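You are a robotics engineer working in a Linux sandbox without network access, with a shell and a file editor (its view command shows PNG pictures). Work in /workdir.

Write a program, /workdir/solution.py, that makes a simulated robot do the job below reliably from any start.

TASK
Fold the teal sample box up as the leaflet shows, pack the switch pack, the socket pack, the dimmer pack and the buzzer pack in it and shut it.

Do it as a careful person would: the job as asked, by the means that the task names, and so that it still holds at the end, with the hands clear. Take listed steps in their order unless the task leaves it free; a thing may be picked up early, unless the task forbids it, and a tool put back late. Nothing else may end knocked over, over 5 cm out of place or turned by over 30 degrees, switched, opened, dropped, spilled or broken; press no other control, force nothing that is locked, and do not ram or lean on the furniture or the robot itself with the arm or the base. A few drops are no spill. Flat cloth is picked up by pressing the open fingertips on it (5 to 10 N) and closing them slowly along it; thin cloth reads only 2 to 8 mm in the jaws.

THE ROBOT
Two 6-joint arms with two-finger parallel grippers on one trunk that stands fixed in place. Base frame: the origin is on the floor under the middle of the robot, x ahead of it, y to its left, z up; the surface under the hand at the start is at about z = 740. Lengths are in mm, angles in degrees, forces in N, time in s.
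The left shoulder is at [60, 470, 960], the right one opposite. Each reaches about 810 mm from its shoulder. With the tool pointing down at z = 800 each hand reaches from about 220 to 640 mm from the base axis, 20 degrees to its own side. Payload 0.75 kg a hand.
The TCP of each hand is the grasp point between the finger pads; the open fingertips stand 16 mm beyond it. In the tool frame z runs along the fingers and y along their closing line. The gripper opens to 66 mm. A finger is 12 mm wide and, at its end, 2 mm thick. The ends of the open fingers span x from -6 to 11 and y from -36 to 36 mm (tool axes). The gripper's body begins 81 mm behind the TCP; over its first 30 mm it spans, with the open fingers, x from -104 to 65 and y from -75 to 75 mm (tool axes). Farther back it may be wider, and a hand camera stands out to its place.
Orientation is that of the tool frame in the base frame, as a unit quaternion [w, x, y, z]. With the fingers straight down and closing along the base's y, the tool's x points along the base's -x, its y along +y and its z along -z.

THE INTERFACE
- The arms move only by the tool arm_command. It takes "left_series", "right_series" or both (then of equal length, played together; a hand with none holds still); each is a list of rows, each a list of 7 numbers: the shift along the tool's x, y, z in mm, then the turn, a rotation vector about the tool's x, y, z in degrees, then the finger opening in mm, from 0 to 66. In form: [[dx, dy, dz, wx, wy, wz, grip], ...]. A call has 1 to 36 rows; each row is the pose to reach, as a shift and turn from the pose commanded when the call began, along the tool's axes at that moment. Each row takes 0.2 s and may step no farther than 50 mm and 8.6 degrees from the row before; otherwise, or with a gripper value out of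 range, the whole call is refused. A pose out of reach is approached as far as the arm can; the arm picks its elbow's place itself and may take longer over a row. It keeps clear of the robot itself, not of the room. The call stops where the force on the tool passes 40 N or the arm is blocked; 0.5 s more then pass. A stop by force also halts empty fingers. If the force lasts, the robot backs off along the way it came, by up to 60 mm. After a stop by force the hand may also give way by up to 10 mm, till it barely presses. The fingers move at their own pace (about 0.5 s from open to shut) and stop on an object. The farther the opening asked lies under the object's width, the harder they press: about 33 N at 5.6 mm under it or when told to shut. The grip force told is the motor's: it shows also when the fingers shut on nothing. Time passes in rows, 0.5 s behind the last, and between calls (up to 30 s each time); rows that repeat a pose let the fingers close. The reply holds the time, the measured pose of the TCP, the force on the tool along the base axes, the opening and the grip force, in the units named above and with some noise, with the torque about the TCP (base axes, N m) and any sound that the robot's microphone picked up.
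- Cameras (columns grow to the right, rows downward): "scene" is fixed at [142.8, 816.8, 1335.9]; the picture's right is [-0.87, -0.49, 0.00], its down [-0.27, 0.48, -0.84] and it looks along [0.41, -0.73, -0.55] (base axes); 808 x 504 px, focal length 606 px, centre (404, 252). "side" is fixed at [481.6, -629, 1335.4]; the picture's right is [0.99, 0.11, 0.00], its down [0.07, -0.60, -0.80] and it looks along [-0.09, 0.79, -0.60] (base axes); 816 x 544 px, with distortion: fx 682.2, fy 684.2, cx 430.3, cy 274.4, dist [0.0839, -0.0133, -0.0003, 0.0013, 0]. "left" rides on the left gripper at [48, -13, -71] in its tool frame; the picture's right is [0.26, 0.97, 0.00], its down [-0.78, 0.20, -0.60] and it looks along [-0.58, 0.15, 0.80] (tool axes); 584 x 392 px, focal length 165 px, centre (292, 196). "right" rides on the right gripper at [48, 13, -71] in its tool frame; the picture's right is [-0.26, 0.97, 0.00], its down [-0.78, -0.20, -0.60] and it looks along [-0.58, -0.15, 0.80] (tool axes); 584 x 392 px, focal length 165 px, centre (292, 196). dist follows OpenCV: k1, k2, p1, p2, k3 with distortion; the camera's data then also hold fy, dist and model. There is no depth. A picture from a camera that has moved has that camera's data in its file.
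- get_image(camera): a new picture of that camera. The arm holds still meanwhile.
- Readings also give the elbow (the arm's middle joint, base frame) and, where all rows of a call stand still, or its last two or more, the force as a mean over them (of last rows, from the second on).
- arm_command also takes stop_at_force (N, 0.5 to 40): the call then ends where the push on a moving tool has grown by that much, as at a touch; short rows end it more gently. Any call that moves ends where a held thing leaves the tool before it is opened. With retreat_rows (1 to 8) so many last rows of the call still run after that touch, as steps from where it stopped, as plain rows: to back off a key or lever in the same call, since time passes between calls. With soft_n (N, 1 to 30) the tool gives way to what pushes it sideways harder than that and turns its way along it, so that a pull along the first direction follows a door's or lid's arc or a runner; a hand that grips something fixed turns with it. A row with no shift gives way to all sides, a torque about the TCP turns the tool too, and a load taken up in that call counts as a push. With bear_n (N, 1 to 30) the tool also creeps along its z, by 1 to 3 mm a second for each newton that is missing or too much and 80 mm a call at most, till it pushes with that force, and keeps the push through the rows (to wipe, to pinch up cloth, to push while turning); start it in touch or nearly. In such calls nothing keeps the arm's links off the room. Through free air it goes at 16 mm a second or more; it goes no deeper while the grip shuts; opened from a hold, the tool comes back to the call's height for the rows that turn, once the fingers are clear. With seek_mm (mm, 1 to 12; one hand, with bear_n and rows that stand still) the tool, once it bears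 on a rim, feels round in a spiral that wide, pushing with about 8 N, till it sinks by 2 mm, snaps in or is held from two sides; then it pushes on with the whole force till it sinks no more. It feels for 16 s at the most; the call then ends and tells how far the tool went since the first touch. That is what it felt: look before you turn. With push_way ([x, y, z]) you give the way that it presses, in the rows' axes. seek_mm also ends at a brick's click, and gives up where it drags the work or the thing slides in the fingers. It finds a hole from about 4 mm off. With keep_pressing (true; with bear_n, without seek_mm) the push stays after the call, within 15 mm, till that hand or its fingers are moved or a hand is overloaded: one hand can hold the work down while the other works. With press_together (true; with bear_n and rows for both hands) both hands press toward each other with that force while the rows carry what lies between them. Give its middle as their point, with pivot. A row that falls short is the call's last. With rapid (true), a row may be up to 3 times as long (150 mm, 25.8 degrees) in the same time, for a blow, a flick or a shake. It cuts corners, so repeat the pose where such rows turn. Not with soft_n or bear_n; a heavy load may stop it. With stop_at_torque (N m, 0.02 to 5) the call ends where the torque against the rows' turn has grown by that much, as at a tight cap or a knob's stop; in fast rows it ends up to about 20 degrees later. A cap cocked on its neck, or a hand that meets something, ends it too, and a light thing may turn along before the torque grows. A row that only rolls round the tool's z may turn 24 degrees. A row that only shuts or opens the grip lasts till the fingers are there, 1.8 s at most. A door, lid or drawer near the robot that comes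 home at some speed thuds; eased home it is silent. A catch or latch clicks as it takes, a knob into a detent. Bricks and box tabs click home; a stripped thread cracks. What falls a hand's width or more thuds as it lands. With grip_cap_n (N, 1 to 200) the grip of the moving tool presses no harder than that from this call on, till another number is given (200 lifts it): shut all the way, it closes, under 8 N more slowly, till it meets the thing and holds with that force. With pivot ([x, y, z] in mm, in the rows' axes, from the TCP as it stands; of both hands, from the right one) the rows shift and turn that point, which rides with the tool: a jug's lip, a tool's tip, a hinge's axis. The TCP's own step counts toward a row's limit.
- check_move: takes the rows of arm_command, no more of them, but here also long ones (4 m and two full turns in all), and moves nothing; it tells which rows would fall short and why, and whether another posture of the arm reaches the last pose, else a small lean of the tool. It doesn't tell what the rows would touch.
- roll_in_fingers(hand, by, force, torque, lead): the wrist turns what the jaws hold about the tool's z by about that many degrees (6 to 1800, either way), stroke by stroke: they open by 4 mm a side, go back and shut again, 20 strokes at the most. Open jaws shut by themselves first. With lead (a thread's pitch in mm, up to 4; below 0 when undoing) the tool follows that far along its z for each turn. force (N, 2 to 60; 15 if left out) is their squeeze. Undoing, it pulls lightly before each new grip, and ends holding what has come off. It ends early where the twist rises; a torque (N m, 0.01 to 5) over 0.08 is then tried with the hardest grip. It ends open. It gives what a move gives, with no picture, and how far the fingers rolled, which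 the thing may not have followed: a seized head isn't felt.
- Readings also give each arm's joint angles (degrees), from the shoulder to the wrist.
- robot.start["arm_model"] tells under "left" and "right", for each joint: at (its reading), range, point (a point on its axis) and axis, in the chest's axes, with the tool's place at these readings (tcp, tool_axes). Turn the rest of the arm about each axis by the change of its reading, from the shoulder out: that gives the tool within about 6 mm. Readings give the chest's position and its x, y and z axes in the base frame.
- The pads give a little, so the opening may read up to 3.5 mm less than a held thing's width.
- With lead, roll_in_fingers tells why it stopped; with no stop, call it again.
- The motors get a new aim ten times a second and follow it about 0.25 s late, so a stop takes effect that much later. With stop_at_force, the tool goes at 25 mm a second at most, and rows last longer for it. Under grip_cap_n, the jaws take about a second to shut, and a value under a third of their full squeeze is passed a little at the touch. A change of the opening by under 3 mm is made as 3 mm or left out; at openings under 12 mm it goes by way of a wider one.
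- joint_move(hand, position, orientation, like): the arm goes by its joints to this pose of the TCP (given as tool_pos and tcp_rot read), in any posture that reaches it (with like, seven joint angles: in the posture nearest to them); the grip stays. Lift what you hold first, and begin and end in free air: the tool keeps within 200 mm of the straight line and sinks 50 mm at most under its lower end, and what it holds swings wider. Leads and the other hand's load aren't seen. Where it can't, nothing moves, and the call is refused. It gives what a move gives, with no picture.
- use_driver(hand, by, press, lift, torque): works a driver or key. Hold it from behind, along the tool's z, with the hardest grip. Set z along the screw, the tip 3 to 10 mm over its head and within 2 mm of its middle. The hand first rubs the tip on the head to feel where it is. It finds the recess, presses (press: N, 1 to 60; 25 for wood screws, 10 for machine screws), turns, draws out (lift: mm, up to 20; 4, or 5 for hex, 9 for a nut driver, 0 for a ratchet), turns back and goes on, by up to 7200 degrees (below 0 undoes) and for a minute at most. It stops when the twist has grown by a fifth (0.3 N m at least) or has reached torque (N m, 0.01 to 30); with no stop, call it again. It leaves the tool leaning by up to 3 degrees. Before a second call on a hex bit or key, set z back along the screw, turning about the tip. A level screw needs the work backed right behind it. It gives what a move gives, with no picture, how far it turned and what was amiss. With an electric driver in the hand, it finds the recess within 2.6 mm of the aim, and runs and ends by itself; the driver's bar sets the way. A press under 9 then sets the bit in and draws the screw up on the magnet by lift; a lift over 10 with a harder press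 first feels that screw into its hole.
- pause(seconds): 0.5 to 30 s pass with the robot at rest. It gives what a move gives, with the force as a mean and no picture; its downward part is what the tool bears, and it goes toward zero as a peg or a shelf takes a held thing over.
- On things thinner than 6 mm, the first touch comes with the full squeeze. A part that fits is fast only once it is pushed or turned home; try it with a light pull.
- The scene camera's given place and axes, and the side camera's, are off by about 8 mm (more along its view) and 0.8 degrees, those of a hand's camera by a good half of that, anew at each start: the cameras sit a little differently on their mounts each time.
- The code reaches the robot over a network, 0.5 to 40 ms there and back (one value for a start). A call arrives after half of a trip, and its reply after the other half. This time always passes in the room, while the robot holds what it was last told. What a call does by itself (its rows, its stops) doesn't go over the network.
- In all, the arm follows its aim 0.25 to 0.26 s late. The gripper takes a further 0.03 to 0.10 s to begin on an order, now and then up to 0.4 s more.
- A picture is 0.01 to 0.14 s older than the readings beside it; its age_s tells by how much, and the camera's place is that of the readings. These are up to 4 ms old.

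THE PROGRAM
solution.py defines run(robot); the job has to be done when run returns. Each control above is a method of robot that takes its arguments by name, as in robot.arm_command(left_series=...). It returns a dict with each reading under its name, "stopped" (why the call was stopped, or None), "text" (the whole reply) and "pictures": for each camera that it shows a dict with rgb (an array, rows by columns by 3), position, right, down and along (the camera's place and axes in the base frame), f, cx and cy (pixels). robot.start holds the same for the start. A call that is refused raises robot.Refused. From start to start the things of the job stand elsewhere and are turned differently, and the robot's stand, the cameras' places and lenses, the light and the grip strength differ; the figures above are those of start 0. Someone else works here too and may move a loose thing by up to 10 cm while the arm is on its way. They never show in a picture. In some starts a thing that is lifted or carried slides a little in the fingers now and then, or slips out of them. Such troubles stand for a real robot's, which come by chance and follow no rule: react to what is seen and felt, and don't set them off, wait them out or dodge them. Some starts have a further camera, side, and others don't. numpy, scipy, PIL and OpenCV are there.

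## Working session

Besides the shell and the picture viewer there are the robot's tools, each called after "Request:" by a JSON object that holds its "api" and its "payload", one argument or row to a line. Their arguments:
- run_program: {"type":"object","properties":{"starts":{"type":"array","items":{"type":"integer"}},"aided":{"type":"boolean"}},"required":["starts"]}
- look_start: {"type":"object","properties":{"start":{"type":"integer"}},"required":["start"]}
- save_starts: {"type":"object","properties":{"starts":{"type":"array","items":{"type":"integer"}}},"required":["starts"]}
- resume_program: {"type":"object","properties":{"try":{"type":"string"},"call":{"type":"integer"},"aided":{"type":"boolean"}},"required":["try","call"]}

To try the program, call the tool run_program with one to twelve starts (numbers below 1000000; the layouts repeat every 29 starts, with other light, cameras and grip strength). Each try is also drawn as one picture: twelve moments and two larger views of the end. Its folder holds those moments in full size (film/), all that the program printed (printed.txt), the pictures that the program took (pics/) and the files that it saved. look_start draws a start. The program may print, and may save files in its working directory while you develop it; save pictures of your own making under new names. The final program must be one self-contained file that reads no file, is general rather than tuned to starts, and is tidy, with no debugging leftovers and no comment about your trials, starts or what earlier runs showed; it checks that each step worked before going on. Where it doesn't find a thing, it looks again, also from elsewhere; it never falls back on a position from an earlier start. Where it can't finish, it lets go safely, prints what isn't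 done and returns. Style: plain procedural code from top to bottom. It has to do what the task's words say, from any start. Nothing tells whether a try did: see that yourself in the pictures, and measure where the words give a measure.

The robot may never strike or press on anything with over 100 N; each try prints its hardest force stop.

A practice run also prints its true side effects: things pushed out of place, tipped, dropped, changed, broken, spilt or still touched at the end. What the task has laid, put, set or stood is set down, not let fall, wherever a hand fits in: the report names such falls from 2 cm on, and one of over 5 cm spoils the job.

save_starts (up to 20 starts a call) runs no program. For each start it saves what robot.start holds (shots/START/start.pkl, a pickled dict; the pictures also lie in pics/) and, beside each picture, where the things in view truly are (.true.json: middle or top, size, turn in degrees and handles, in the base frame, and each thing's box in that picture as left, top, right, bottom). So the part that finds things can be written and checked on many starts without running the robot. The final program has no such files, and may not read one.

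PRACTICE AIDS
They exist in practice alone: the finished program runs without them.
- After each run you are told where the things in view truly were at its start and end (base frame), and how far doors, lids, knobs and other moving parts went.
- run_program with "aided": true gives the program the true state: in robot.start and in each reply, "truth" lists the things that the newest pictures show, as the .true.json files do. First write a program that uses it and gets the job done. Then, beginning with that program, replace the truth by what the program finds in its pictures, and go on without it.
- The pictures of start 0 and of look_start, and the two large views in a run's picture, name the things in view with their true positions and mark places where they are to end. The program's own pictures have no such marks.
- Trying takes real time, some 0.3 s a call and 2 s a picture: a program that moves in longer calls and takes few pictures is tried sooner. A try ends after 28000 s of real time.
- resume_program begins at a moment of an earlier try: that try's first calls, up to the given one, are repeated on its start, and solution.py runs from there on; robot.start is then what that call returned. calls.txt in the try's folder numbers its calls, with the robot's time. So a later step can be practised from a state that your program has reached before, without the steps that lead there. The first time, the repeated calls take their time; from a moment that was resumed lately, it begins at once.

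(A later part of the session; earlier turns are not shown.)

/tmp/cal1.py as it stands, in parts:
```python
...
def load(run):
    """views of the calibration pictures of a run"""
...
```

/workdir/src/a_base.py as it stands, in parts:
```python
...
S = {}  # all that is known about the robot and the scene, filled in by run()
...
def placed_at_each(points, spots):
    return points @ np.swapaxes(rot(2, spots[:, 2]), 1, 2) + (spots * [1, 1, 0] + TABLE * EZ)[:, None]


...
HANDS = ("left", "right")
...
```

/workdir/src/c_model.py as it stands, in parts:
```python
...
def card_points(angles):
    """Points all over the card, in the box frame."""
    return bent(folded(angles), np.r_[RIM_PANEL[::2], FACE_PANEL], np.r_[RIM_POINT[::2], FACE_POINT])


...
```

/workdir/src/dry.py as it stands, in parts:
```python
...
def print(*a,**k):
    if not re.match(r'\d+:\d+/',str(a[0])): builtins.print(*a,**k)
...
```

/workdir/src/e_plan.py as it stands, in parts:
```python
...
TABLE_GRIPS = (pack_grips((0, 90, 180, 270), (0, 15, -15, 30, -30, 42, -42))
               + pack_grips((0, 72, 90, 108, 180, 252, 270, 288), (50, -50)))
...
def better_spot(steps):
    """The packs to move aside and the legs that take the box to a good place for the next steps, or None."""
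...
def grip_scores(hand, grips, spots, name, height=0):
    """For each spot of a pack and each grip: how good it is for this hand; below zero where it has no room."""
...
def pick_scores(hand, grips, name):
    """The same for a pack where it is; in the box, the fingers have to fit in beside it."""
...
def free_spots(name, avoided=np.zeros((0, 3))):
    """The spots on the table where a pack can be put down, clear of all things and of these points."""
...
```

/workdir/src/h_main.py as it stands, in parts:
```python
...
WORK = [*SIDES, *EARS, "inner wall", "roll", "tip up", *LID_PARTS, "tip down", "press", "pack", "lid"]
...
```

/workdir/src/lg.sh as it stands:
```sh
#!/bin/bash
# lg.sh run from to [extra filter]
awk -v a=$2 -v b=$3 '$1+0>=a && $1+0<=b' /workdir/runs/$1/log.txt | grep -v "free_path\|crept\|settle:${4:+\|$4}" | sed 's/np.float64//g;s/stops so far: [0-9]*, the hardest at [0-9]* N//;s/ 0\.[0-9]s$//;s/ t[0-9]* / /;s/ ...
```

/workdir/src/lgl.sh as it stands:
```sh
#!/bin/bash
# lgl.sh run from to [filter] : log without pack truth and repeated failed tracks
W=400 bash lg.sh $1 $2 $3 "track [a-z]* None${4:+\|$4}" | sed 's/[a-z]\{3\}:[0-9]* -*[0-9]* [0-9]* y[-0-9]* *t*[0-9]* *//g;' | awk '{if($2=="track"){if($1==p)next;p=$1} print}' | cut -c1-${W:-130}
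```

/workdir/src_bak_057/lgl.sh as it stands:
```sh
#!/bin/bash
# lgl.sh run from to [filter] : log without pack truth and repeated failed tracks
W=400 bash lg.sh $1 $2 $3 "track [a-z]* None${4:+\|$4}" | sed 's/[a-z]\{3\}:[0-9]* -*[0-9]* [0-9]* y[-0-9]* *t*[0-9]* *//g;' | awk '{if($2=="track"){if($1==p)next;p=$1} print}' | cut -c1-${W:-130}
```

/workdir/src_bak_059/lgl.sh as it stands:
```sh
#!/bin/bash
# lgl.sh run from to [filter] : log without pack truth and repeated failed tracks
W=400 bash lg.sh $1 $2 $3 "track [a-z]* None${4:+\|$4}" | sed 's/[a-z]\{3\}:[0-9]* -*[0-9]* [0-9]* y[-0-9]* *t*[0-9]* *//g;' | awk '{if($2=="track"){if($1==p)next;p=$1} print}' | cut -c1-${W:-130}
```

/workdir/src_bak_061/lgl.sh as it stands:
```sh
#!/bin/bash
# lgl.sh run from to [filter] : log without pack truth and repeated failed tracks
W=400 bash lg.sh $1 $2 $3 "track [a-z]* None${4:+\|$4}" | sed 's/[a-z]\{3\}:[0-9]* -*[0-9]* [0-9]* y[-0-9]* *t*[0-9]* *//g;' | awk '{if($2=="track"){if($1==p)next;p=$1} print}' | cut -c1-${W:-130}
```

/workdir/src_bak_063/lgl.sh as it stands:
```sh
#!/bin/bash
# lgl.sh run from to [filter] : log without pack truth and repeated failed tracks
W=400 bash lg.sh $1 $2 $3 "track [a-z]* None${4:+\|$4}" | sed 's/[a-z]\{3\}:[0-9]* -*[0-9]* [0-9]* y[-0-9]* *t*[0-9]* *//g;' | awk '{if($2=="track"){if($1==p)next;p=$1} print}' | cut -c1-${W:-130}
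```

```bash
cd /workdir/runs; for f in 06[23]_start*/log.txt; do awk '/STEP 9 /{p=1} /STEP 13 /{p=0} p&&/ track /{if($5=="None")n++; else {k++; s=s" "$0}} END{printf "%s none=%d ok=%d\n", FILENAME,n,k}' $f; done | tr '\n' ';'; echo; cd ../src; W=170 bash lgl.sh 063_start25 225 285 'zzzz'
```

```text
062_start1/log.txt none=0 ok=0;062_start10/log.txt none=0 ok=5;062_start11/log.txt none=0 ok=0;062_start12/log.txt none=0 ok=4;062_start14/log.txt none=0 ok=4;062_start15/log.txt none=0 ok=0;062_start18/log.txt none=0 ok=4;062_start20/log.txt none=0 ok=4;062_start21/log.txt none=0 ok=4;062_start24/log.txt none=0 ok=0;062_start26/log.txt none=0 ok=4;062_start27/log.txt none=0 ok=4;063_start0/log.txt none=0 ok=5;063_start1/log.txt none=0 ok=4;063_start11/log.txt none=0 ok=4;063_start13/log.txt none=0 ok=8;063_start15/log.txt none=2 ok=3;063_start2/log.txt none=0 ok=4;063_start23/log.txt none=4 ok=4;063_start24/log.txt none=0 ok=4;063_start25/log.txt none=0 ok=0;063_start28/log.txt none=0 ok=0;063_start4/log.txt none=0 ok=5;063_start5/log.txt none=2 ok=4;
225 track left d[0.8 1.9 -0.1] at 346.3 156.6 48.1 n69 s0.91 
226 slide_box:1799 l +[103 1 69] -[68 1 69] e1.3 w35.1 F7
227 pinch:1684 l +[103 0 18] -[68 0 18] e0.7 w35.1 F8
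228 pinch:1686 l +[85 -1 18] -[83 -1 18] e1.3 w1.8 F11 | 347 158 y48 z2 t0 RS=89 
229 slide_box:1801 l +[-54 -171 17] -[-56 -169 17] e2.9 w1.8 F24 | 352 3 y0 z1 t0 
230 slide_box:1805 l +[101 1 88] -[71 1 88] e5.3 w29.7 F9 | 352 3 y0 z2 t0 RS=79 
231 track left d[1.1 -0.7 -0.7] at 352.3 0.9 -0.2 n71 s0.88 
231 plan_for right front ear ('right', (-1, 0), ((-55, 160, 3.0), 0, 20, 0)) 4.4s
232 travel:1416 l +[-59 159 79] -[-59 159 79] e1.7 w0.6 F17
233 track left d[2.2 1.7 0.8] at 354.5 2.5 0.6 n95 s0.94 
234 hold_down:1849 l +[-60 161 11] -[-60 160 11] e1.7 w0.6 F6
236 hold_down:1852 l +[-60 162 4] -[-60 162 4] e2.5 w0.6 F26
237 travel:1416 r +[66 -109 91] -[102 -109 91] e2.1 w36.3 F20
238 track right d[-4.8 -1.4 -0.3] at 349.7 1.1 0.3 n145 s0.90 
239 fold_ear:1966 r +[72 -107 74] -[108 -107 74] e1.6 w36.3 F7
240 pinch:1684 r +[72 -108 28] -[108 -108 28] e1.0 w36.3 F8
241 pinch:1686 r +[88 -108 26] -[90 -108 26] e1.3 w2.4 F11 | 352 3 y0 z2 t1 RS=86 RF=-4 BW=-2 LID=2 
244 go:314 l +[-56 163 4] -[-56 163 4] e2.5 w0.6 F18 | 352 3 y0 z2 t0 RS=84 RF=156 BW=-0 LID=0 
244 fold_ear:1969 r +[73 -27 28] -[70 -28 28] e0.1 w3.0 F9 | STOP None
245 fold_ear:1974 r +[44 -65 32] -[44 -67 32] e4.9 w1.8 F25 | 353 4 y0 z5 t1 RS=90 RF=88 BW=-2 LID=3 
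246 fold_ear:1976 r +[44 -47 107] -[45 -83 106] e10.1 w36.0 F9 | 353 4 y0 z2 t0 RS=79 RF=87 LID=1 
247 track right d[1.8 -0.8 -0.1] at 351.5 0.3 0.2 n72 s0.84 RF=87/87~0.4
247 STEP 4 turn the left back ear in
248 let_up:1446 l +[-43 159 83] -[-43 158 83] e6.3 w0.6 F8
248 plan_for left back ear ('left', (1, 0), ((-55, -158, 3.0), 330, 20, 0))
249 travel:1416 r +[-56 -152 87] -[-56 -152 87] e8.8 w0.0 F16
250 track right d[-3.1 1.4 0.2] at 348.4 1.7 0.4 n68 s0.89 
251 hold_down:1849 r +[-58 -153 17] -[-58 -153 17] e8.1 w0.0 F6
255 hold_down:1852 r +[-64 -162 -4] -[-64 -162 -4] e13.0 w0.0 F8 | 351 0 y-1 z17 t9 FW=-4 LID=0 
256 travel:1416 l +[-101 107 96] -[-65 108 96] e4.4 w35.7 F18 | 351 0 y-1 z19 t10 
258 see_box:1523 l +[-103 107 151] -[-67 107 151] e1.1 w35.7 F9
259 travel:1416 l +[27 49 149] -[-28 13 150] e1.0 w65.7 F24 | 350 0 y-1 z20 t11 
263 travel:1416 l +[-3 58 94] -[6 0 123] e2.1 w65.7 F17 | 350 0 y-1 z21 t11 
268 travel:1416 l +[34 27 102] -[-32 34 100] e1.4 w65.7 F12 | 350 0 y-1 z22 t12 
272 travel:1416 l +[22 7 106] -[-26 52 110] e2.9 w65.7 F27
276 travel:1416 l +[18 56 84] -[-16 7 113] e2.1 w65.7 F21 | 350 -1 y-1 z23 t12 
280 travel:1416 l +[10 -1 125] -[-11 60 114] e0.5 w65.7 F21
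281 hands_clear:2314 r +[-66 -155 67] -[-72 -165 68] e2.7 w12.0 F11 | 353 4 y0 z2 t0 FW=0 BW=0 
283 travel:1416 l +[-21 374 235] -[-25 309 235] e0.9 w65.7 F13
284 travel:1416 r +[-63 -303 233] -[-67 -369 233] e1.2 w66.0 F13
```

```bash
cd /workdir/src; sed -n 208,323p g_skill.py; sed -n 105,236p d_see.py
```

```text
def lever(name, hand, way, start, end, tighter):
    """One stroke: a fingertip pins the card beside the crease while the other lifts the panel's edge over it."""
    inset, rows = lever_stroke(name, start, end)
    out, slid = rot(2, S["box"][2]) @ PANELS[name][2], 0
    hard = rows[-1][0] > 95 or (name == "inner wall" and start >= 12)

    def pose(height, tilt, opening, squeeze=0, back=0):
        return on_box(lever_pose(name, way, inset - slid + back, height, tilt, opening, squeeze))

    _, tilt, gap = rows[0]
    edge, span = LENGTH[name] * sin(start), min(66, gap + 5) if start < 12 else 66
    spare = min(60 - LENGTH[name] * cos(start) - 1.5 * sin(start) - inset, 0)
    go(hand, [pose(edge + 14, tilt, span, back=spare * (start > 20))], grip_cap_n=14 if hard else 8, step=35)
    if start > 20:
        settle(hand, 1.5)
        go(hand, [pose(edge - 8, tilt, span, back=spare)])
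    for _ in range(3):
        slid = 0
        go(hand, [pose(7, tilt, span)], hold=1)
        settle(hand)
        go(hand, [pose(5, tilt, span, back=0.5)], push=-4 * EZ)
        go(hand, [pose(4, tilt, span, back=0.5)], push=-10 * EZ)
        slid = np.clip((tip_of(measured(hand), way[0]) - tip_of(pose(4, tilt, span), way[0])) @ out, 0, inset / 3)
        rows = lever_stroke(name, start, end, slid + tighter)[1]
        gap = rows[0][2]
        go(hand, [pose(4, tilt, gap, 5)], push=-10 * EZ - 2 * out, hold=2)
        if start >= 8 or -4 < width(hand) - gap < 2.5 + tighter:
            break
        go(hand, [pose(8, tilt, width(hand))])
        tilt += 0.7 * np.sign(width(hand) - gap)
    rows = rows[:0:-4][::-1]
    go(hand, [pose(4, *row[1:], 4) for row in rows], push=-(16 if hard else 14) * EZ - 3 * out)
    reached = atan(measured(hand)[1][:, 2] @ out, -measured(hand)[1][2, 2]), width(hand)
    rows = [row for row in rows if row[1] < reached[0] + 4 and row[2] > reached[1] - 8] or rows[:1]
    back = [row for row in rows[::-2] if row[0] > 0.55 * rows[-1][0] + 3] or rows[-1:]
    angle, tilt, gap = back[-1]
    wide = min(66, gap + 10)
    leave = [pose(8, tilt, gap, -2), pose(9, tilt, wide), pose(9 + 10 * cos(tilt), tilt, wide, back=10 * sin(tilt)),
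             pose(LENGTH[name] * sin(angle) + 12, 0, 66), pose(145 if name == "flap" else 90, 0, 66)]
    clear = go(hand, [pose(4, *row[1:]) for row in back], push=-8 * EZ) and go(hand, leave)
    for _ in range(3):
        clear = clear or (go(hand, [shifted(measured(hand), 7 * EZ)]) and go(hand, leave[1:]))
    return rows[-1][0]


def is_raised(name):
    """Whether this is a part of the lid, and the lid does not lie on the table."""
    return name in LID_PARTS and S["angles"]["back wall"] - S["angles"]["floor"] > 12


def fold_panel(name):
    """Lever a panel over, stroke by stroke, till it rests far enough up."""
    (end, goal, least), idle = LEVERED[name], 0
    for _ in range(14):
        start = S["angles"][name]
        if start >= goal or ((idle > 1 or is_raised(name)) and start >= least) or idle > 5:
            break
        if is_raised(name):
            tip_tray("tip down", (42,))
        hand, way, _ = plan_for(name)
        if not come_to(hand, lever_pose(name, way, lever_stroke(name, start, end)[0], 90, 0, 66)) or is_raised(name):
            continue
        start = max(S["angles"][name], 0)
        reached = lever(name, hand, way, start, min(end, 135) if start < 55 else end, 2 * (idle % 3) * (start < 8))
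        expected = max(start, rest_after(reached))
        S["angles"][name] = (start + expected) / 2
        see_box(hand, {name: max(6, (expected - start) / 3)})
        idle += S["angles"][name] < start + 1.5
    if S["angles"][name] < least:
        raise GiveUp(f"the {name} does not stay up")


def fold_sides():
    ways = {name: best_way(name, S["box"], (), 0) for name in SIDES}
    for name in sorted(SIDES, key=lambda name: -ways[name][1] if ways[name] and ways[name][1] < ROOMY else (
            -ROOMY if ways[name] else 99)):
        fold_panel(name)


def fold_ear(name):
    """Pinch an ear and turn it far enough in that it rests square to its side."""
    side, goal = PANELS[name][0], 86 if "back" in name else 83
    for attempt in range(6):
        if S["angles"][name] >= goal - 2 * attempt + 2:
            return
        if S["angles"][side] < 70 and all(S["angles"][ear] < 20 for ear in EARS if PANELS[ear][0] == side):
            fold_panel(side)
        hand, way, helper = plan_for(name)
        make_way(hand, press_pose(helper))
        if not hold_down(OTHER[hand], helper, lambda height: press_pose(helper, height), 14):
            continue
        if not come_to(hand, ear_pose(name, way, S["angles"][name], 36, 65)):
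            continue
        start, leaning = S["angles"][name], PANELS[side][2] * 27 / np.tan(np.radians(S["angles"][side]))
        go(hand, [on_box(shifted(ear_pose(name, way, start, 36, 45), leaning))])
        angle = start
        if pinch(hand, shifted(ear_pose(name, way, start, 36), leaning), 5, 30):
            turned = go(hand, [on_box(ear_pose(name, way, a)) for a in np.arange(start, 173, 6)], hold=1, touching=True)
            angle = 88 if turned else np.clip(ear_angle(name, hand, way), start, 88)
            if ear_angle(name, hand, way) < 130:
                S["plan"] = None
                S["shunned"].add(helper)
            go(hand, [on_box(ear_pose(name, way, a)) for a in np.linspace(ear_angle(name, hand, way), angle, 12)],
               touching=True)
        go(hand, [on_box(ear_pose(name, way, angle, *row)) for row in ((12, 0), (20, 0), (22, 45), (36, 70))])
        S["angles"][name] = angle * 0.95 if S["plan"] else (start + angle) / 2
        see_box(hand, {name: 8}, [{}] + [{side: guess} for guess in (62, 80) if angle == start])
    raise GiveUp(f"the {name} does not stay in")


def ear_angle(name, hand, way):
    """How far the hand that pinches an ear has turned it."""
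    angles = np.arange(0, 175, 2)
    return angles[np.argmin([norm(log_rot(on_box(ear_pose(name, way, a))[1] @ measured(hand)[1].T)) for a in angles])]


    return max(found, key=lambda f: f[1])


def covered(moves, eye, points, own, nearer):
    """Whether the ray from the eye to each point meets another panel than its own (if nearer: before the point)."""
    hit = np.zeros(len(points), bool)
    for i, (R, t) in enumerate(zip(*moves)):
        start, ray = (eye - t) @ R, (points - eye) @ R
        part = (CARD / 2 - start[2]) / (ray[:, 2] + 1e-9)
        inside = beyond(PANELS[NAMES[i]][3], start + part[:, None] * ray) < 1
        hit |= inside & (own != i) & (part > 0) & ((part < 1 - 2 / norm(ray)) | (not nearer))
    return hit


def box_edges(view, spot, angles):
    """The edge samples that this camera should see: panels, points, directions along the edge and away from teal."""
    moves, eye = folded(angles), unplaced(view["at"], spot)
    point, normal = bent(moves, RIM_PANEL, RIM_POINT), moves[0][RIM_PANEL, :, 2]
    out, to_eye = np.einsum("nij,nj->ni", moves[0][RIM_PANEL], RIM_OUT), unit(eye - point)
    facing = (to_eye * normal).sum(1)
    normal = normal * np.sign(facing)[:, None]
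    point = point + CARD / 2 * normal
    cut_shows = RIM_CUT & ((to_eye * out).sum(1) > 0.3)
    seen = cut_shows | (np.abs(facing) > 0.15) & ~covered(moves, eye, point + 5 * out, RIM_PANEL, False)
    seen &= ~covered(moves, eye, point - out, RIM_PANEL, True)
    base = placed(point, spot)
    seen &= sample(view["clear"], project(view, base)) > 0
    rise = (CHEST[1] - base[:, 2]) / np.maximum(view["at"][2] - base[:, 2], 1)
    seen &= (rise > 1) | (base[:, 0] + rise * (view["at"][0] - base[:, 0]) > CHEST[0])
    away = np.where(cut_shows[:, None], -normal, out)
    return RIM_PANEL[seen], (RIM_POINT + np.sign(facing)[:, None] * CARD / 2 * EZ)[seen], away[seen], np.cross(
        normal, out)[seen]


def find_edges(view, points, away, along, reach):
    """Where teal ends within reach pixels of each point: its pixel, the normal there, the offset, and whether found."""
    pixel = project(view, points)
    normal = unit((project(view, points + along) - pixel)[:, ::-1] * [1, -1] + 1e-9)
    normal *= np.sign(((project(view, points + away) - pixel) * normal).sum(1))[:, None]
    steps = np.arange(-reach - 4, reach + 4.1, 0.5)
    line = pixel[:, None] + normal[:, None] * steps[:, None]
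    chroma, teal, clear = sample(view["chroma"], line, 1), sample(view["teal"], line, 1), sample(view["clear"], line)
    before, after = teal[:, 2:-14], np.min([teal[:, k:k - 16] for k in (10, 12, 14)], 0)
    fall = (chroma[:, 6:-10] - chroma[:, 10:-6]) / (np.abs(chroma[:, 2:-14]) + 10)
    peak = (fall >= np.roll(fall, 1, 1)) & (fall >= np.roll(fall, -1, 1)) & (fall > 0.18)
    peak &= (before > 0.27) & (after < 0.5 * before) & (clear[:, 2:-14] * clear[:, 14:-2] > 0)
    peak[:, [0, -1]] = False
    k = np.where(peak, np.abs(steps[8:-8]), 999).argmin(1).clip(1, peak.shape[1] - 2)
    a, b, c = (fall[np.arange(len(k)), k + d] for d in (-1, 0, 1))
    return pixel, normal, steps[8:-8][k] + (0.25 * (c - a) / (2 * b - a - c + 1e-6)).clip(-.5, .5), peak.any(1)


def fit_box(view, spot, angles, doubt, reaches, without=()):
    """Fit the card's edges. doubt: how far the spot (3), the camera (3 + 3) and each crease may be off."""
    view, x = dict(view), np.zeros(len(doubt))
    axes, at, start = view["axes"], view["at"], np.array([angles[name] for name in NAMES])
    skipped = CARRIED[[NAMES.index(name) for name in without]].any(0)
    spot0, prior = np.array(spot, float), np.diag(1 / (np.array(doubt) + 1e-4) ** 2)
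    for reach in reaches:
        panels, flat, away, along = (part[keep] for edges in [box_edges(view, spot, angles)]
                                     for keep in [~skipped[edges[0]]] for part in edges)
        turn = rot(2, spot[2])
        pixel, normal, offset, found = find_edges(view, placed(bent(folded(angles), panels, flat), spot),
                                                  away @ turn.T, along @ turn.T, reach)
        if found.sum() < 15:
            return None
        target, normal = (pixel + normal * offset[:, None])[found], normal[found]
        for _ in range(3):
            moves = folded(angles)
            points = placed(bent(moves, panels[found], flat[found]), spot)
            pixel = project(view, points)
            miss = ((pixel - target) * normal).sum(1)
            slope = np.stack([((project(view, points + 0.1 * d) - pixel) * normal).sum(1) * 10 for d in np.eye(3)], 1)
            pivots = placed(bent(moves, np.arange(len(NAMES)), np.array([PANELS[n][1] for n in NAMES])), spot)
            hinges = np.einsum("nij,nj->ni", moves[0], np.cross([PANELS[n][2] for n in NAMES], EZ)) @ turn.T
            swing = np.radians(np.einsum("nki,ki->nk", np.cross(points[:, None] - pivots, slope[:, None]), hinges))
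            J = np.c_[slope[:, :2], np.radians(np.cross(points - placed([0, 0, 0], spot), slope)[:, 2]), -slope,
                      -np.radians(np.cross(points - view["at"], slope)), swing * CARRIED[:, panels[found]].T]
            noise = max(reach / 6, 0.5)
            weights = 1 / (noise ** 2 + miss ** 2) / 2
            information = J.T @ (J * weights[:, None]) + prior
            x -= np.linalg.solve(information, J.T @ (weights * miss) + prior @ x)
            spot, angles = spot0 + x[:3], dict(zip(NAMES, start + x[9:]))
            view["at"], view["axes"] = at + x[3:6], exp_rot(x[6:9]) @ axes
    good = np.bincount(panels[found][np.abs(miss) < 1.2], minlength=len(NAMES))
    return dict(view=view, spot=spot, angles=angles, spread=np.linalg.inv(information), count=good.sum(),
                share=good.sum() / len(panels), lost=[
                    name for i, name in enumerate(NAMES) if i and good[i] < 0.2 * (panels == i).sum() - 1.5])


def scan_crease(view, spot, angles, name, doubt):
    """The angle of one crease at which most of its panel's edges are found, if not by far then near the one given."""
    def support(angle):
        trial = {**angles, name: angle}
        panels, flat, away, along = box_edges(view, spot, trial)
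        own, turn = CARRIED[NAMES.index(name), panels], rot(2, spot[2])
        _, _, offset, found = find_edges(view, placed(bent(folded(trial), panels[own], flat[own]), spot),
                                         away[own] @ turn.T, along[own] @ turn.T, 4)
        surprise = min(((angle - angles[name]) / doubt) ** 2, 7)
        return (found / (1 + (offset / 2) ** 2)).sum() - 0.2 * own.sum() - surprise
    least = -40 if name.endswith("ear") else 0
    return max(np.r_[angles[name] + np.arange(-15, 16, 2.5), least:121:4].clip(least, 150), key=support)


def box_evidence(view, angles, spot):
    moves = folded(angles)
    beside = bent(moves, RIM_PANEL, RIM_POINT + 10 * RIM_OUT)
    beside = beside[~covered(moves, unplaced(view["at"], spot), beside, -1, False)]
    votes = np.where(view["teal"] > 0.3, 1, -(view["light"] > 55).astype(np.float32)) * view["clear"]
    return view, votes, bent(moves, FACE_PANEL, FACE_POINT)[::3], beside[::3]


def doubts(spot, shift, turn, creases=()):
    return np.r_[spot, spot, spot / 2, [shift] * 3, [turn] * 3, [dict(creases).get(name, 0) for name in NAMES]]


def track_box(view, spot, unsure):
    """The box's spot and creases from one picture, or None; unsure tells by how much some creases may be off."""
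    shift, turn = (0.5, 0.2) if view["camera"] in HANDS else (2, 0.2)
    creases = {name: 3 if abs(angle) > 4 else 0.7 for name, angle in S["angles"].items() if name not in S["locked"]}
    angles = dict(S["angles"])
    fit = fit_box(view, spot, angles, doubts(8, shift, turn, creases), (16, 9, 5), unsure) or fit_box(
        view, spot, angles, doubts(8, shift, turn, {**creases, **unsure}), (16, 9, 5))
    if fit is None:
        return None
    for name in NAMES:
        if name in unsure or (name in fit["lost"] and name in creases):
            angles[name] = scan_crease(fit["view"], fit["spot"], angles, name, unsure.get(name, 3))
    fit = fit_box(view, fit["spot"], angles, doubts(8, shift, turn, {**creases, **unsure}), (6, 4, 3))
    sure = fit and fit["count"] >= 30 and fit["share"] > 0.5 and np.diag(fit["spread"])[:3].max() < 4 ** 2
    return fit if sure else None
```

```bash
cd /workdir/src; sed -n 65,258p e_plan.py; grep -a "survey" ../runs/063_start25/log.txt | tail -1 | cut -c1-400;  W=190 bash lgl.sh 063_start28 205 245 'zzzz'
```

```text
def strokes(ways, poses_of, cost_of=lambda way: 0):
    ways = list(ways)
    return ways, stacked(stacked(poses_of(way)) for way in ways), np.array([cost_of(way) for way in ways], float)


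def presses(points, azimuths, leans, *cuboids):
    """The ways to hold the box down at one of these points, clear of its sides and of cuboids (middle, half size)."""
    ways = []
    for way in itertools.product(points, azimuths, leans, (0, 90, 180, 270)):
        balls = hand_balls(*press_pose(way))
        balls[:, 0] = np.abs(balls[:, 0])
        if all((cuboid_distance(balls, *cuboid) - RADII[:len(balls)]).min() > 3
               for cuboid in (([88, 0, 26], [6, 127, 26]), *cuboids)):
            ways.append(way)
    return strokes(ways, lambda way: [press_pose(way), press_pose(way, 60)], lambda way: way[2] / 10)


@functools.cache
def choices(step):
    """For a step: the working hand's strokes, the helping hand's, and the gaps between the two hands."""
    rolls, helping, together = (1, -1), None, slice(None)
    if step in LENGTH:
        first, deep = 63 - LENGTH[step], LENGTH[step] + 4 if step != "inner wall" else 30
        along = (0, 25, -25, 45, -45) if step in SIDES else (0, 30, -30) if step == "flap" else (0,)
        working = strokes(itertools.product(rolls, along), lambda way: [
            lever_pose(step, way, inset, height, tilt, opening) for inset, height, tilt, opening in (
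                (first, 75, 0, 66), (first, 4, -2, 66), (first, 4, 20, 62), (first, 4, 41, 56),
                (deep, 4, 30, 35))], lambda way: abs(way[1]) / 10)
    elif step in EARS:
        working = strokes(itertools.product(rolls, (0, 12, 22)), lambda way: [ear_pose(step, way, 0, 36, 60)] + [
            ear_pose(step, way, angle) for angle in range(0, 171, 34)], lambda way: way[1] / 3)
        helping = presses([(x, y, CARD) for x in (-55, 0, 55) for y in (-158, 0, 160)], range(0, 360, 30), (20, 38))
    elif step == "roll":
        working = strokes(STRADDLES, lambda way: [lift_pose(way, *point) for point in LIFT[::4]] + [
            roll_pose(way, *row) for row in STAND_UP[1::3] + ROLL_DOWN[1::3]],
            lambda way: abs(way[2]) / 3 + abs(way[1]) / 15)
        helping = presses([(x, y, CARD) for x in (-25, 0, 25) for y in (5, 15, 28)], range(30, 151, 15), (17, 25, 33),
                          ([55, 67, 28], [31, 2, 28]), ([0, -45, 50], [82, 28, 35]))
    elif step == "seat":
        working = strokes(STRADDLES, lambda way: [front_pose(way, -65.5, 28, 0, 10)])
        helping = strokes([(roll, x * s, sway * s, lean) for roll, x, sway, lean, s in itertools.product(
            rolls, (25, 60), (0, 14, 28, 40), (0, 12, 24), (1, -1))], lambda way: [
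            seat_pose(way, 0), seat_pose(way, 40)], lambda way: abs(way[2]) / 8 + way[3] / 4)
    elif step == "press":
        working = strokes(itertools.product(rolls, (0, 45, -45), (0, 14, -14), (0, 12)), lambda way: [
            seat_pose(way, 0), seat_pose(way, 50)], lambda way: abs(way[1]) / 30 + abs(way[2]) / 8 + way[3] / 4)
    elif step in ("tip up", "tip down"):
        working = strokes(itertools.product(rolls, (0, 30, -30), (0, 15, -15)), lambda way: [
            tip_up_pose(way, 0, 34, 60), tip_up_pose(way, 40, 34, 60)] + [
            tip_up_pose(way, angle) for angle in range(0, 97 if step == "tip up" else 49, 16)],
            lambda way: abs(way[2]) / 3 + abs(way[1]) / 15)
    elif step.startswith("pack"):
        working = strokes(BOX_GRIPS, lambda way: [shifted(pack_pose(way, height), place) for place in PACK_PLACES
                                                  for height in (70, CARD)], lambda way: abs(way[1]) / 3)
    else:
        working = strokes(itertools.product(rolls, (0, 30, -30)), lambda way: [
            lid_pose(way, 22, 0, 110), lid_pose(way, 60, 0, 110), lid_pose(way, 90, 0, 110), lid_pose(way, 90, 30, 80),
            corner_pose(way, 37), corner_pose(way, 10), lid_hand(way, -20, 53, 0, 66, -1),
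            *(shifted(lid_pose(way, 22, 0, 110), [0, 40, z]) for z in (0, 95))], lambda way: abs(way[1]) / 15)
        helping = strokes(itertools.product(rolls, (-90, -105, -75, -120, -60)), lambda way: [
            guide_pose(way, *point) for point in ((-75, 35), (-110, 115), (-52, 80), (-55, 58))],
            lambda way: abs(way[1] + 90) / 6)
        together = slice(0, 5)
    if helping is None:
        return working, None, None, None
    gaps = [[ball_gap(a[together], b) for b in hand_balls(*helping[1])] for a in hand_balls(*working[1])]
    return working, helping, np.array(gaps), together


def best_way(step, spot, packs, least=ENOUGH, only=None):
    """(score, room, hand, its way, the other hand's way) for a step with the box at spot, or None."""
    working, helping, gaps, together = choices(step)
    found = []
    for hand in HANDS if only is None else only[:1]:
        space = stroke_room(hand, working[1], spot, packs)[:, None]
        if only:
            space = np.where([[way == only[1]] for way in working[0]], space, -99)
        if space.max() < least or step == "pack by the " + OTHER[hand]:
            continue
        cost = working[2][:, None]
        if helping:
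            space = np.minimum(np.minimum(space, gaps + 6), stroke_room(OTHER[hand], helping[1], spot, packs))
            cost = cost + helping[2] - 0.4 * np.minimum(gaps - 25, 0) * (step in EARS) + np.array([
                50 * (way in S["shunned"]) - 5 * (S["holding"] == (OTHER[hand], way)) for way in helping[0]])
        score = np.where(space >= least, np.minimum(space, 20) - cost, -np.inf)
        for _ in range(14):
            i, j = np.unravel_index(score.argmax(), score.shape)
            if score[i, j] == -np.inf:
                break
            arms = helping and [(h, *placed_pose([x[k] for x in poses], spot))
                                for h, poses, k in ((hand, working[1], i), (OTHER[hand], helping[1], j))]
            if helping and any(ball_gap(balls(*arms[0])[together], balls(*arms[1])) + 6 < least
                               for balls in (arm_balls, balls_as_read)):
                score[i, j] = -np.inf
            elif step == "roll" and not best_way("seat", spot, packs, least, (hand, working[0][i])):
                score[i] = -np.inf
            else:
                found.append((score[i, j], space[i, j], hand, working[0][i], helping[0][j] if helping else None))
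                break
    return max(found, key=lambda f: f[0], default=None)


def between(a, b):
    count = int(max(norm((b - a)[:2]) / 20, abs(b[2] - a[2]) / 6)) + 1
    return np.linspace(a, b, count + 1)


def box_room(spots):
    """For each spot: how well the box is borne by the table and clear of trunk and leaflet, and of each pack."""
    points = card_points(S["angles"] if S["angles"]["flap"] > 30 else {**S["angles"], "back wall": 0})
    card, upright = placed_at_each(points, spots), points[:, 2] > 12
    floor = placed_at_each(grid((-70, 70), (-60, 60), [0]), spots)
    space = np.min([unplaced(floor, S["edge"])[..., 0].min(1), leaflet_distance(card).min(1) - 8,
                    (card[..., 0] - np.where(upright, CHEST[0] + 10, 110)).min(1)], 0)
    return space, {name: pack_distance(card, name).min(1) for name in S["packs"]}


def wall_grip(spots):
    """The best (hand, way) to slide the box along these spots by a wall, or None."""
    walls = ["front wall"] if S["angles"]["front wall"] > 80 else [name for name in SIDES if S["angles"][name] > 65]
    found = []
    for hand, way in itertools.product(HANDS, itertools.product(walls, (0, 25, -25), (1, -1), (0, 20, -20))):
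        above, pinch = wall_pose(way, 36, 60), wall_pose(way)
        poses = [placed_pose(above, spots[0]), *(placed_pose(pinch, s) for s in spots), placed_pose(above, spots[-1])]
        space = stroke_room(hand, stacked(poses), None, ())
        if space >= ENOUGH:
            found.append((min(space, 20) - abs(way[1]) / 10 - abs(way[3]) / 4, hand, way))
    return max(found)[1:] if found else None


def route_to(goal):
    """(packs in the way, legs) for sliding the box to the goal, each leg a list of spots; None if there is no way."""
    here = np.array(S["box"], float)
    least = min(box_room(here[None])[0][0], 0) - 3
    turns = sorted({wrap(goal[2] - here[2]), wrap(goal[2] - here[2]) - 360 * np.sign(wrap(goal[2] - here[2]))}, key=abs)
    found = []
    for turn in turns[:1 + (abs(turns[0]) > 120)]:
        end = np.r_[goal[:2], here[2] + turn]
        for via in [None, *grid((0, -60, 60), (0, 80, -80), (0, -turn / 2, turn / 2))[1:]]:
            stops = [here, end] if via is None else [here, (here + end) / 2 + via, end]
            legs = [between(a, b) for a, b in zip(stops, stops[1:])]
            space, gaps = box_room(np.concatenate(legs)[1:])
            if space.min() > least:
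                struck = [name for name, gap in gaps.items() if gap.min() < 10]
                found.append((len(struck) + 0.4 * len(legs), struck, legs))
                if not struck:
                    break
    for _, struck, legs in sorted(found, key=lambda f: f[0])[:6]:
        if all(wall_grip(leg) for leg in legs):
            return struck, legs
    return None


def roomy_steps(steps, spot, least=ROOMY):
    """How many of the steps in a row have this much room with the box at spot, and their mean score."""
    rooms = []
    for step in steps:
        key = (step, least, *np.round(spot))
        if key not in S["rooms"]:
            way = best_way(step, spot, (), least)
            S["rooms"][key] = way and way[0]
        under = {"left wing": [-60, 197, 0], "right wing": [60, 197, 0], "flap": [0, 235, 0], "left side": [-80, 0, 0],
                 "inner wall": [0, -120, 0], "tip up": [0, 200, 0]}.get(step, [0, 0, 0])
        if S["rooms"][key] is None or unplaced(placed(under, spot), S["edge"])[0] < 8:
            break
        rooms.append(S["rooms"][key])
    return len(rooms), np.mean(rooms or [0])


def better_spot(steps):
    """The packs to move aside and the legs that take the box to a good place for the next steps, or None."""
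    space, gaps = box_room(BOX_SPOTS)
    crowd = sum(np.clip((30 - gap) / 20, 0, 1) for gap in gaps.values())
    cost = 7 * crowd + norm((BOX_SPOTS - S["box"])[:, :2]) / 60 + np.abs(wrap(BOX_SPOTS[:, 2] - S["box"][2])) / 30
    ranked = []
    for spot, price in sorted(zip(BOX_SPOTS[space > 0], cost[space > 0]), key=lambda pair: pair[1]):
        if len(ranked) > 5 and 4 * len(steps) + 20 - price < ranked[5][0]:
            break
        count, score = roomy_steps(steps, spot)
        if count:
            ranked = sorted(ranked + [(4 * count + 8 * (count == len(steps)) + 0.6 * score - price, spot)],
                            key=lambda pair: -pair[0])
    for _, spot in ranked[:12]:
        route = route_to(spot)
        if route:
            return route
    return None


def stroke_balls(step, hand, way, helper):
    """Where the hands go in a step."""
    parts = zip((hand, OTHER[hand]), choices(step)[:2], (way, helper))
    return np.concatenate([hand_balls(*placed_pose([x[options[0].index(chosen)] for x in options[1]], S["box"]))
                           for _, options, chosen in parts if chosen])
29 t85  survey ({'switch pack': array([ 577.5, -243.7,  127.9]), 'socket pack': array([ 452.7, -156.1,   46. ]), 'dimmer pack': array([623.4, -75.4,  99. ]), 'buzzer pack': array([623.2,  54.2, 129.9])}, array([469.2, 290.8,  50. ]), array([101.8, 101.8,  45. ])) 2.6s
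205 lever:1892 l +[-30 2 3] -[-96 2 3] e2.7 w66.1 F10 | 367 278 y43 z1 t0 
206 lever:1893 l +[-30 2 3] -[-96 2 3] e2.2 w65.8 F18
207 lever:1897 l +[-30 2 3] -[-86 2 3] e2.9 w55.4 F17 | LS=83 
208 lever:1903 l +[-30 2 4] -[-58 2 24] e2.7 w34.2 F27 | LS=139 LF=-7 LB=-7 
209 lever:1911 l +[-31 2 3] -[-90 1 7] e1.9 w59.1 F17 | LS=80 LF=-0 LB=-0 
210 lever:1911 l +[-29 0 90] -[-95 0 90] e0.7 w66.1 F9 | 367 278 y43 z2 t0 LS=78 
211 track left d[-0.3 0.1 -0.1] at 359.0 277.9 42.9 n90 s0.87 LS=78/78~0.6
211 plan_for left side ('left', (1, 0), None)
212 lever:1884 l +[-34 0 66] -[-101 0 66] e2.8 w66.1 F6
214 lever:1887 l +[-36 -0 42] -[-102 0 41] e0.4 w66.1 F7
215 lever:1890 l +[-29 0 6] -[-95 0 6] e1.1 w66.1 F6
219 lever:1892 l +[-30 3 4] -[-97 3 4] e3.5 w66.1 F11 | 367 278 y43 z1 t0 
220 lever:1893 l +[-30 3 3] -[-96 3 3] e3.1 w65.8 F20
221 lever:1897 l +[-31 3 3] -[-85 3 3] e3.4 w54.0 F20 | LS=83 
222 lever:1903 l +[-31 3 4] -[-58 3 24] e3.6 w33.6 F29 | LS=139 LF=-8 LB=-8 
223 lever:1911 l +[-32 3 4] -[-90 2 6] e2.5 w58.2 F24 | 367 277 y43 z1 t0 LS=80 LF=-0 LB=-0 
224 lever:1911 l +[-31 -0 89] -[-97 -0 89] e1.2 w66.1 F9 | 367 277 y43 z2 t0 
225 track left d[0.3 -0.0 0.1] at 359.4 277.9 43.0 n89 s0.88 LS=80/79~0.6
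225 STEP 2 turn the left front ear in
225 better_spot (['switch pack', 'socket pack', 'buzzer pack', 'dimmer pack'], [array([350., 0., -0.])]) 3.3s
225 best_carry switch pack ('left', (180, -30, (54.0)), array([620., 95., 60.]))
226 travel:1416 l +[-167 -327 69] -[-231 -309 69] e5.8 w66.1 F25
227 found swi True 431 -92 28 h30+0 true 439 -90 755 y27 t0
228 take:1703 l +[-169 -328 30] -[-232 -311 31] e8.6 w66.1 F19
232 take:1705 l +[-169 -333 13] -[-233 -316 14] e1.9 w66.1 F20
233 take:1710 l +[-173 -332 14] -[-224 -319 14] e3.1 w52.6 F9 | 
234 carry:1753 l +[-173 -330 24] -[-224 -317 23] e3.2 w52.6 F29 | 
235 travel:1416 l +[92 -307 26] -[41 -322 26] e1.1 w52.6 F8 | 
236 set_down:1732 l +[92 -310 19] -[42 -325 19] e2.1 w52.6 F4 | 
237 set_down:1736 l +[91 -307 12] -[40 -323 12] e1.7 w52.6 F14 | 
238 set_down:1739 l +[95 -303 4] -[35 -322 4] e8.7 w62.7 F9
239 set_down:1740 l +[95 -307 79] -[35 -326 80] e2.3 w62.7 F8
239 best_carry socket pack None
240 hands_clear:2314 l +[97 -305 160] -[34 -325 161] e1.8 w65.5 F8
241 travel:1416 l +[19 112 236] -[-26 64 237] e2.9 w65.5 F12
```

```bash
cd /workdir/src; grep -a "survey" ../runs/063_start28/log.txt | tail -1 | cut -c1-400; grep -a "plan_for\|better_spot\|STEP" ../runs/063_start28/log.txt | head -14 | cut -c1-150; cat study.py; sed -n 278,325p d_see.py; ls ../runs/063_start25 ../runs/063_start25/film | head -40
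```

```text
20 t64  survey ({'switch pack': array([431.5, -88. ,  27.9]), 'socket pack': array([272.5,  76.9, 101.7]), 'dimmer pack': array([442.2,  99.5, 147.3]), 'buzzer pack': array([524.3,  55.5, 100.8])}, array([376., 463.,  37.]), array([ 97.3, 100.7,  46. ])) 2.2s
0 t0 STEP 0 find the things
20 t64 STEP 1 fold the sides up
20 t64  plan_for right side ('left', (-1, -45), None) 0.0s
36 t87  plan_for right side ('left', (-1, -45), None) 0.0s
53 t108  plan_for right side ('left', (-1, -45), None) 0.0s
70 t127  plan_for right side ('left', (-1, -45), None) 0.0s
81 t142  plan_for right side ('left', (-1, -45), None) 0.0s
95 t160  plan_for right side ('left', (-1, -45), None) 0.0s
106 t177  better_spot (['dimmer pack'], [array([365., 280.,  45.])]) 5.1s
141 t227  plan_for left side ('left', (1, 0), None) 7.3s
154 t251  plan_for left side ('left', (1, 0), None) 0.0s
164 t264  plan_for left side ('left', (1, 0), None) 0.0s
177 t283  plan_for left side ('left', (1, 0), None) 0.0s
187 t297  plan_for left side ('left', (1, 0), None) 0.0s
# planner over layouts, following the real flow with the moves stubbed
import sys,time,pickle,glob
exec(''.join(open(f).read()+'\n\n' for f in sorted(glob.glob('/workdir/src/[a-h]_*.py'))))
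np.set_printoptions(precision=0,suppress=True)
Ls=pickle.load(open('/workdir/tmp/layouts.pkl','rb'))
out=[]
def rest(h): pass
def let_up(): S['holding']=None
def see_box(*a,**k): pass
def at_rest(h): return True
def carry(name,hand,grip,goal):
    S['packs'][name]=np.array(goal);out.append(f'{name[:2]}{hand[0].upper()}'+(str(on_floor(goal)[:2]).replace(' ','') if is_inside(goal) else str(goal[:2])));return True
def slide_box(struck,legs):
    for name in struck: put_aside(name, placed_at_each(card_points(S["angles"])[::2], np.concatenate(legs)[::2]).reshape(-1, 3))
    S['box']=legs[-1][-1];out.append(f"->{S['box']}L{len(legs)}")
def do(st,**after):
    h,w,hp=plan_for(st);r=best_way(st,S['box'],S['packs'],-9);r=r[1] if r else -99
    out.append(st.replace('left ','l').replace('right ','r')[:2]+f'{h[0].upper()}{r:.0f}' if r<7 or st in('roll','lid') else '.');S['angles'].update(after)
def fold_panel(n):
    if is_raised(n): tip_tray('tip down',(42,))
    do(n,**{n:60 if n=='flap' else 88})
def fold_ear(n): do(n,**{n:88})
def tip_tray(st,a): do(st,**{'floor':min(a[-1],35),'back wall':35});out.append('T')
def press_tabs_home(): do('press')
if __name__=='__main__':
  for s in map(int,sys.argv[1:] or range(29)):
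    b,P,L,E=Ls[s];S.update(box=b,packs=dict(P),leaflet=L,edge=E,angles=dict(FLAT),rooms={},holding=None,shunned=set(),plan=None,stance={},packed={});t=time.time();out.clear()
    rng=np.random.default_rng(s);S.update({h:dict(offset=rng.normal(size=6)*[1,.5,.7,2.5,1.2,2]) for h in HANDS})
    along=unplaced([[*thing[:2], TABLE] for thing in [b,*P.values()]],E)[:,1];S["table's span"]=along.min()-45,along.max()+200
    try:
        fold_sides()
        for n in EARS: fold_ear(n)
        do('inner wall');do('roll',**ROLLED);fold_back_wall();fold_lid_parts()
        for n in PACK_COLOURS: pack_in(n)
        do('lid')
    except GiveUp as e: out.append('!!!'+str(e))
    print(s,*[o for o in out if o[:2] not in('sw','so','di','bu','.','T')],round(time.time()-t),flush=True)


def find_leaflet(views):
    """The spot in the middle of the leaflet's front foot, with x pointing behind it; or None."""
    width, length, lean = LEAFLET
    up = np.array([sin(lean), 0, cos(lean)])
    inside, outside = (np.array([y * EY + s * up for y, s in points]) for points in (
        np.r_[grid(np.linspace(-.47, .47, 16) * width, (8, 18, length - 10)),
              grid((8 - width / 2, width / 2 - 8), np.linspace(20, length - 20, 12))],
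        np.r_[grid(np.linspace(-.47, .47, 16) * width, (-14, length + 14)),
              grid((-14 - width / 2, width / 2 + 14), np.linspace(20, length - 20, 8))]))
    evidence = []
    for view in views:
        table = np.median(sample(view["light"], project(view, placed(grid((-150, 150), range(-100, 200, 25), [0]),
                                                                     S["box"]))))
        white = (hsv_of(view)[1] < 0.25) & (view["light"] > 1.35 * max(table, 80))
        evidence.append((view, white.astype(np.float32) * view["clear"], inside, outside))
    spot, score = best_spot(evidence, grid(range(300, 900, 20), range(-100, 600, 25), range(-30, 76, 7)), 20, 6)
    return spot if score > 0.15 else None


def find_table_edge(views):
    """The table's near edge, which shows as a brown line: a spot on it whose x axis points across the table."""
    points = []
    for view in views:
        red, green, blue = cv2.split(cv2.GaussianBlur(view["rgb"].astype(np.float32), (0, 0), 0.6))
        warm = (red - (green + blue) / 2) / (red + 20)
        ridge = cv2.morphologyEx(warm, cv2.MORPH_TOPHAT, np.ones((7, 7), np.uint8))
        rows, columns = np.nonzero((ridge > 0.05) & (warm > 0.07) & (green > blue) & (view["clear"] > 0))
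        points.append(on_plane(view, np.c_[columns, rows], TABLE))
    points = np.concatenate(points)
    points = points[(np.abs(points[:, :2] - [330, 50]) < [230, 420]).all(1)]
    points = points[beyond(hull(RIM_POINT), unplaced(points, S["box"])) > 8]
    for spot in S["packs"].values():
        points = points[norm(points[:, :2] - spot[:2]) > 60]
    things = np.array([[*spot[:2], TABLE] for spot in [S["box"], *S["packs"].values()]])
    best = (0, 0, 0)
    for yaw in range(-60, 61):
        x, y, _ = unplaced(points, (0, 0, yaw)).T
        cells = np.histogram2d(x, y, [np.arange(0, 501, 4), np.arange(-700, 701, 12)])[0] > 0
        length = (cells[1:] | cells[:-1]).sum(1) - 0.5 * np.roll((cells[1:] | cells[:-1]).sum(1), -5)
        length[4 * np.arange(1, 125) > unplaced(things, (0, 0, yaw))[:, 0].min() - 20] = 0
        best = max(best, (length.max(), 4 * length.argmax() + 4, yaw))
    length, distance, yaw = best
    if length < 8:
        distance, yaw = things[:, 0].min() - 60, 0
    return np.array([distance * cos(yaw), distance * sin(yaw), yaw])

../runs/063_start25:
calls.txt
film
film.png
log.txt
obs.pkl
pics
printed.txt
solution.py
state_1.pkl
state_2.pkl
state_3.pkl
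state_4.pkl

../runs/063_start25/film:
00_0s.png
01_28s.png
02_66s.png
03_107s.png
04_134s.png
05_166s.png
06_207s.png
07_257s.png
08_325s.png
09_402s.png
10_455s.png
11_495s.png
```

```bash
cd /workdir/src; cat > /tmp/s28.py <<'E'
import sys,time,pickle,glob
exec(''.join(open(f).read()+'\n\n' for f in sorted(glob.glob('/workdir/src/[a-h]_*.py'))))
np.set_printoptions(precision=0,suppress=True,linewidth=200)
n,s=pickle.load(open('/workdir/runs/063_start28/state_2.pkl','rb'));S.update(s)
print(S['packs'],S["table's span"],S['box'])
struck,legs=better_spot(WORK[2:WORK.index('roll')+1]);print(struck,[l[-1] for l in legs])
av=placed_at_each(card_points(S["angles"])[::2], np.concatenate(legs)[::2]).reshape(-1, 3)
for nm in struck:
    sp=free_spots(nm,av);print(nm,len(sp)//12,sp[::12,:2].tolist())
    print([ (h,(pick_scores(h,TABLE_GRIPS,nm)>0).sum(), (grip_scores(h,TABLE_GRIPS,sp,nm)>0).any(1).reshape(-1,12).any(1).sum()) for h in HANDS])
S['packs']['switch pack']=np.array([620,95,60.])
nm='socket pack';sp=free_spots(nm,av);print(nm,len(sp)//12,sp[::12,:2].tolist())
print([ (h,(pick_scores(h,TABLE_GRIPS,nm)>0).sum(), (grip_scores(h,TABLE_GRIPS,sp,nm)>0).any(1).reshape(-1,12).any(1).sum()) for h in HANDS])
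E
python3 /tmp/s28.py; sed -n 183,265p f_find.py | grep -n "span" 
```

```text
{'switch pack': array([432., -88.,  28.]), 'socket pack': array([273.,  77., 102.]), 'buzzer pack': array([524.,  55., 101.]), 'dimmer pack': array([370.,  45., 150.])} (np.float64(-416.5483208674387), np.float64(255.3425440992076)) [359. 278.  43.]
['switch pack', 'socket pack', 'buzzer pack', 'dimmer pack'] [array([350.,   0.,  -0.])]
switch pack 8 [[595.0, 120.0], [595.0, 145.0], [620.0, 45.0], [620.0, 70.0], [620.0, 95.0], [620.0, 120.0], [645.0, 70.0], [645.0, 95.0]]
[('left', np.int64(3), np.int64(8)), ('right', np.int64(28), np.int64(0))]
socket pack 8 [[595.0, 120.0], [595.0, 145.0], [620.0, 45.0], [620.0, 70.0], [620.0, 95.0], [620.0, 120.0], [645.0, 70.0], [645.0, 95.0]]
[('left', np.int64(17), np.int64(8)), ('right', np.int64(14), np.int64(0))]
buzzer pack 18 [[545.0, -30.0], [545.0, -5.0], [570.0, -5.0], [570.0, 20.0], [570.0, 45.0], [570.0, 70.0], [595.0, 20.0], [595.0, 45.0], [595.0, 70.0], [595.0, 95.0], [595.0, 120.0], [595.0, 145.0], [620.0, 45.0], [620.0, 70.0], [620.0, 95.0], [620.0, 120.0], [645.0, 70.0], [645.0, 95.0]]
[('left', np.int64(15), np.int64(18)), ('right', np.int64(2), np.int64(6))]
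dimmer pack 8 [[595.0, 120.0], [595.0, 145.0], [620.0, 45.0], [620.0, 70.0], [620.0, 95.0], [620.0, 120.0], [645.0, 70.0], [645.0, 95.0]]
[('left', np.int64(24), np.int64(8)), ('right', np.int64(4), np.int64(0))]
socket pack 0 []
[('left', np.int64(17), np.int64(0)), ('right', np.int64(14), np.int64(0))]
14:    S["table's span"] = along.min() - 45, along.max() + 200
```

View /workdir/runs/063_start28/film/11_395s.png

```text
The path /workdir/runs/063_start28/film/11_395s.png does not exist. Please provide a valid path.
```

```bash
ls /workdir/runs/063_start28/film/
```

```text
00_0s.png
01_24s.png
02_59s.png
03_76s.png
04_95s.png
05_123s.png
06_144s.png
07_186s.png
08_217s.png
09_260s.png
10_328s.png
11_373s.png
```

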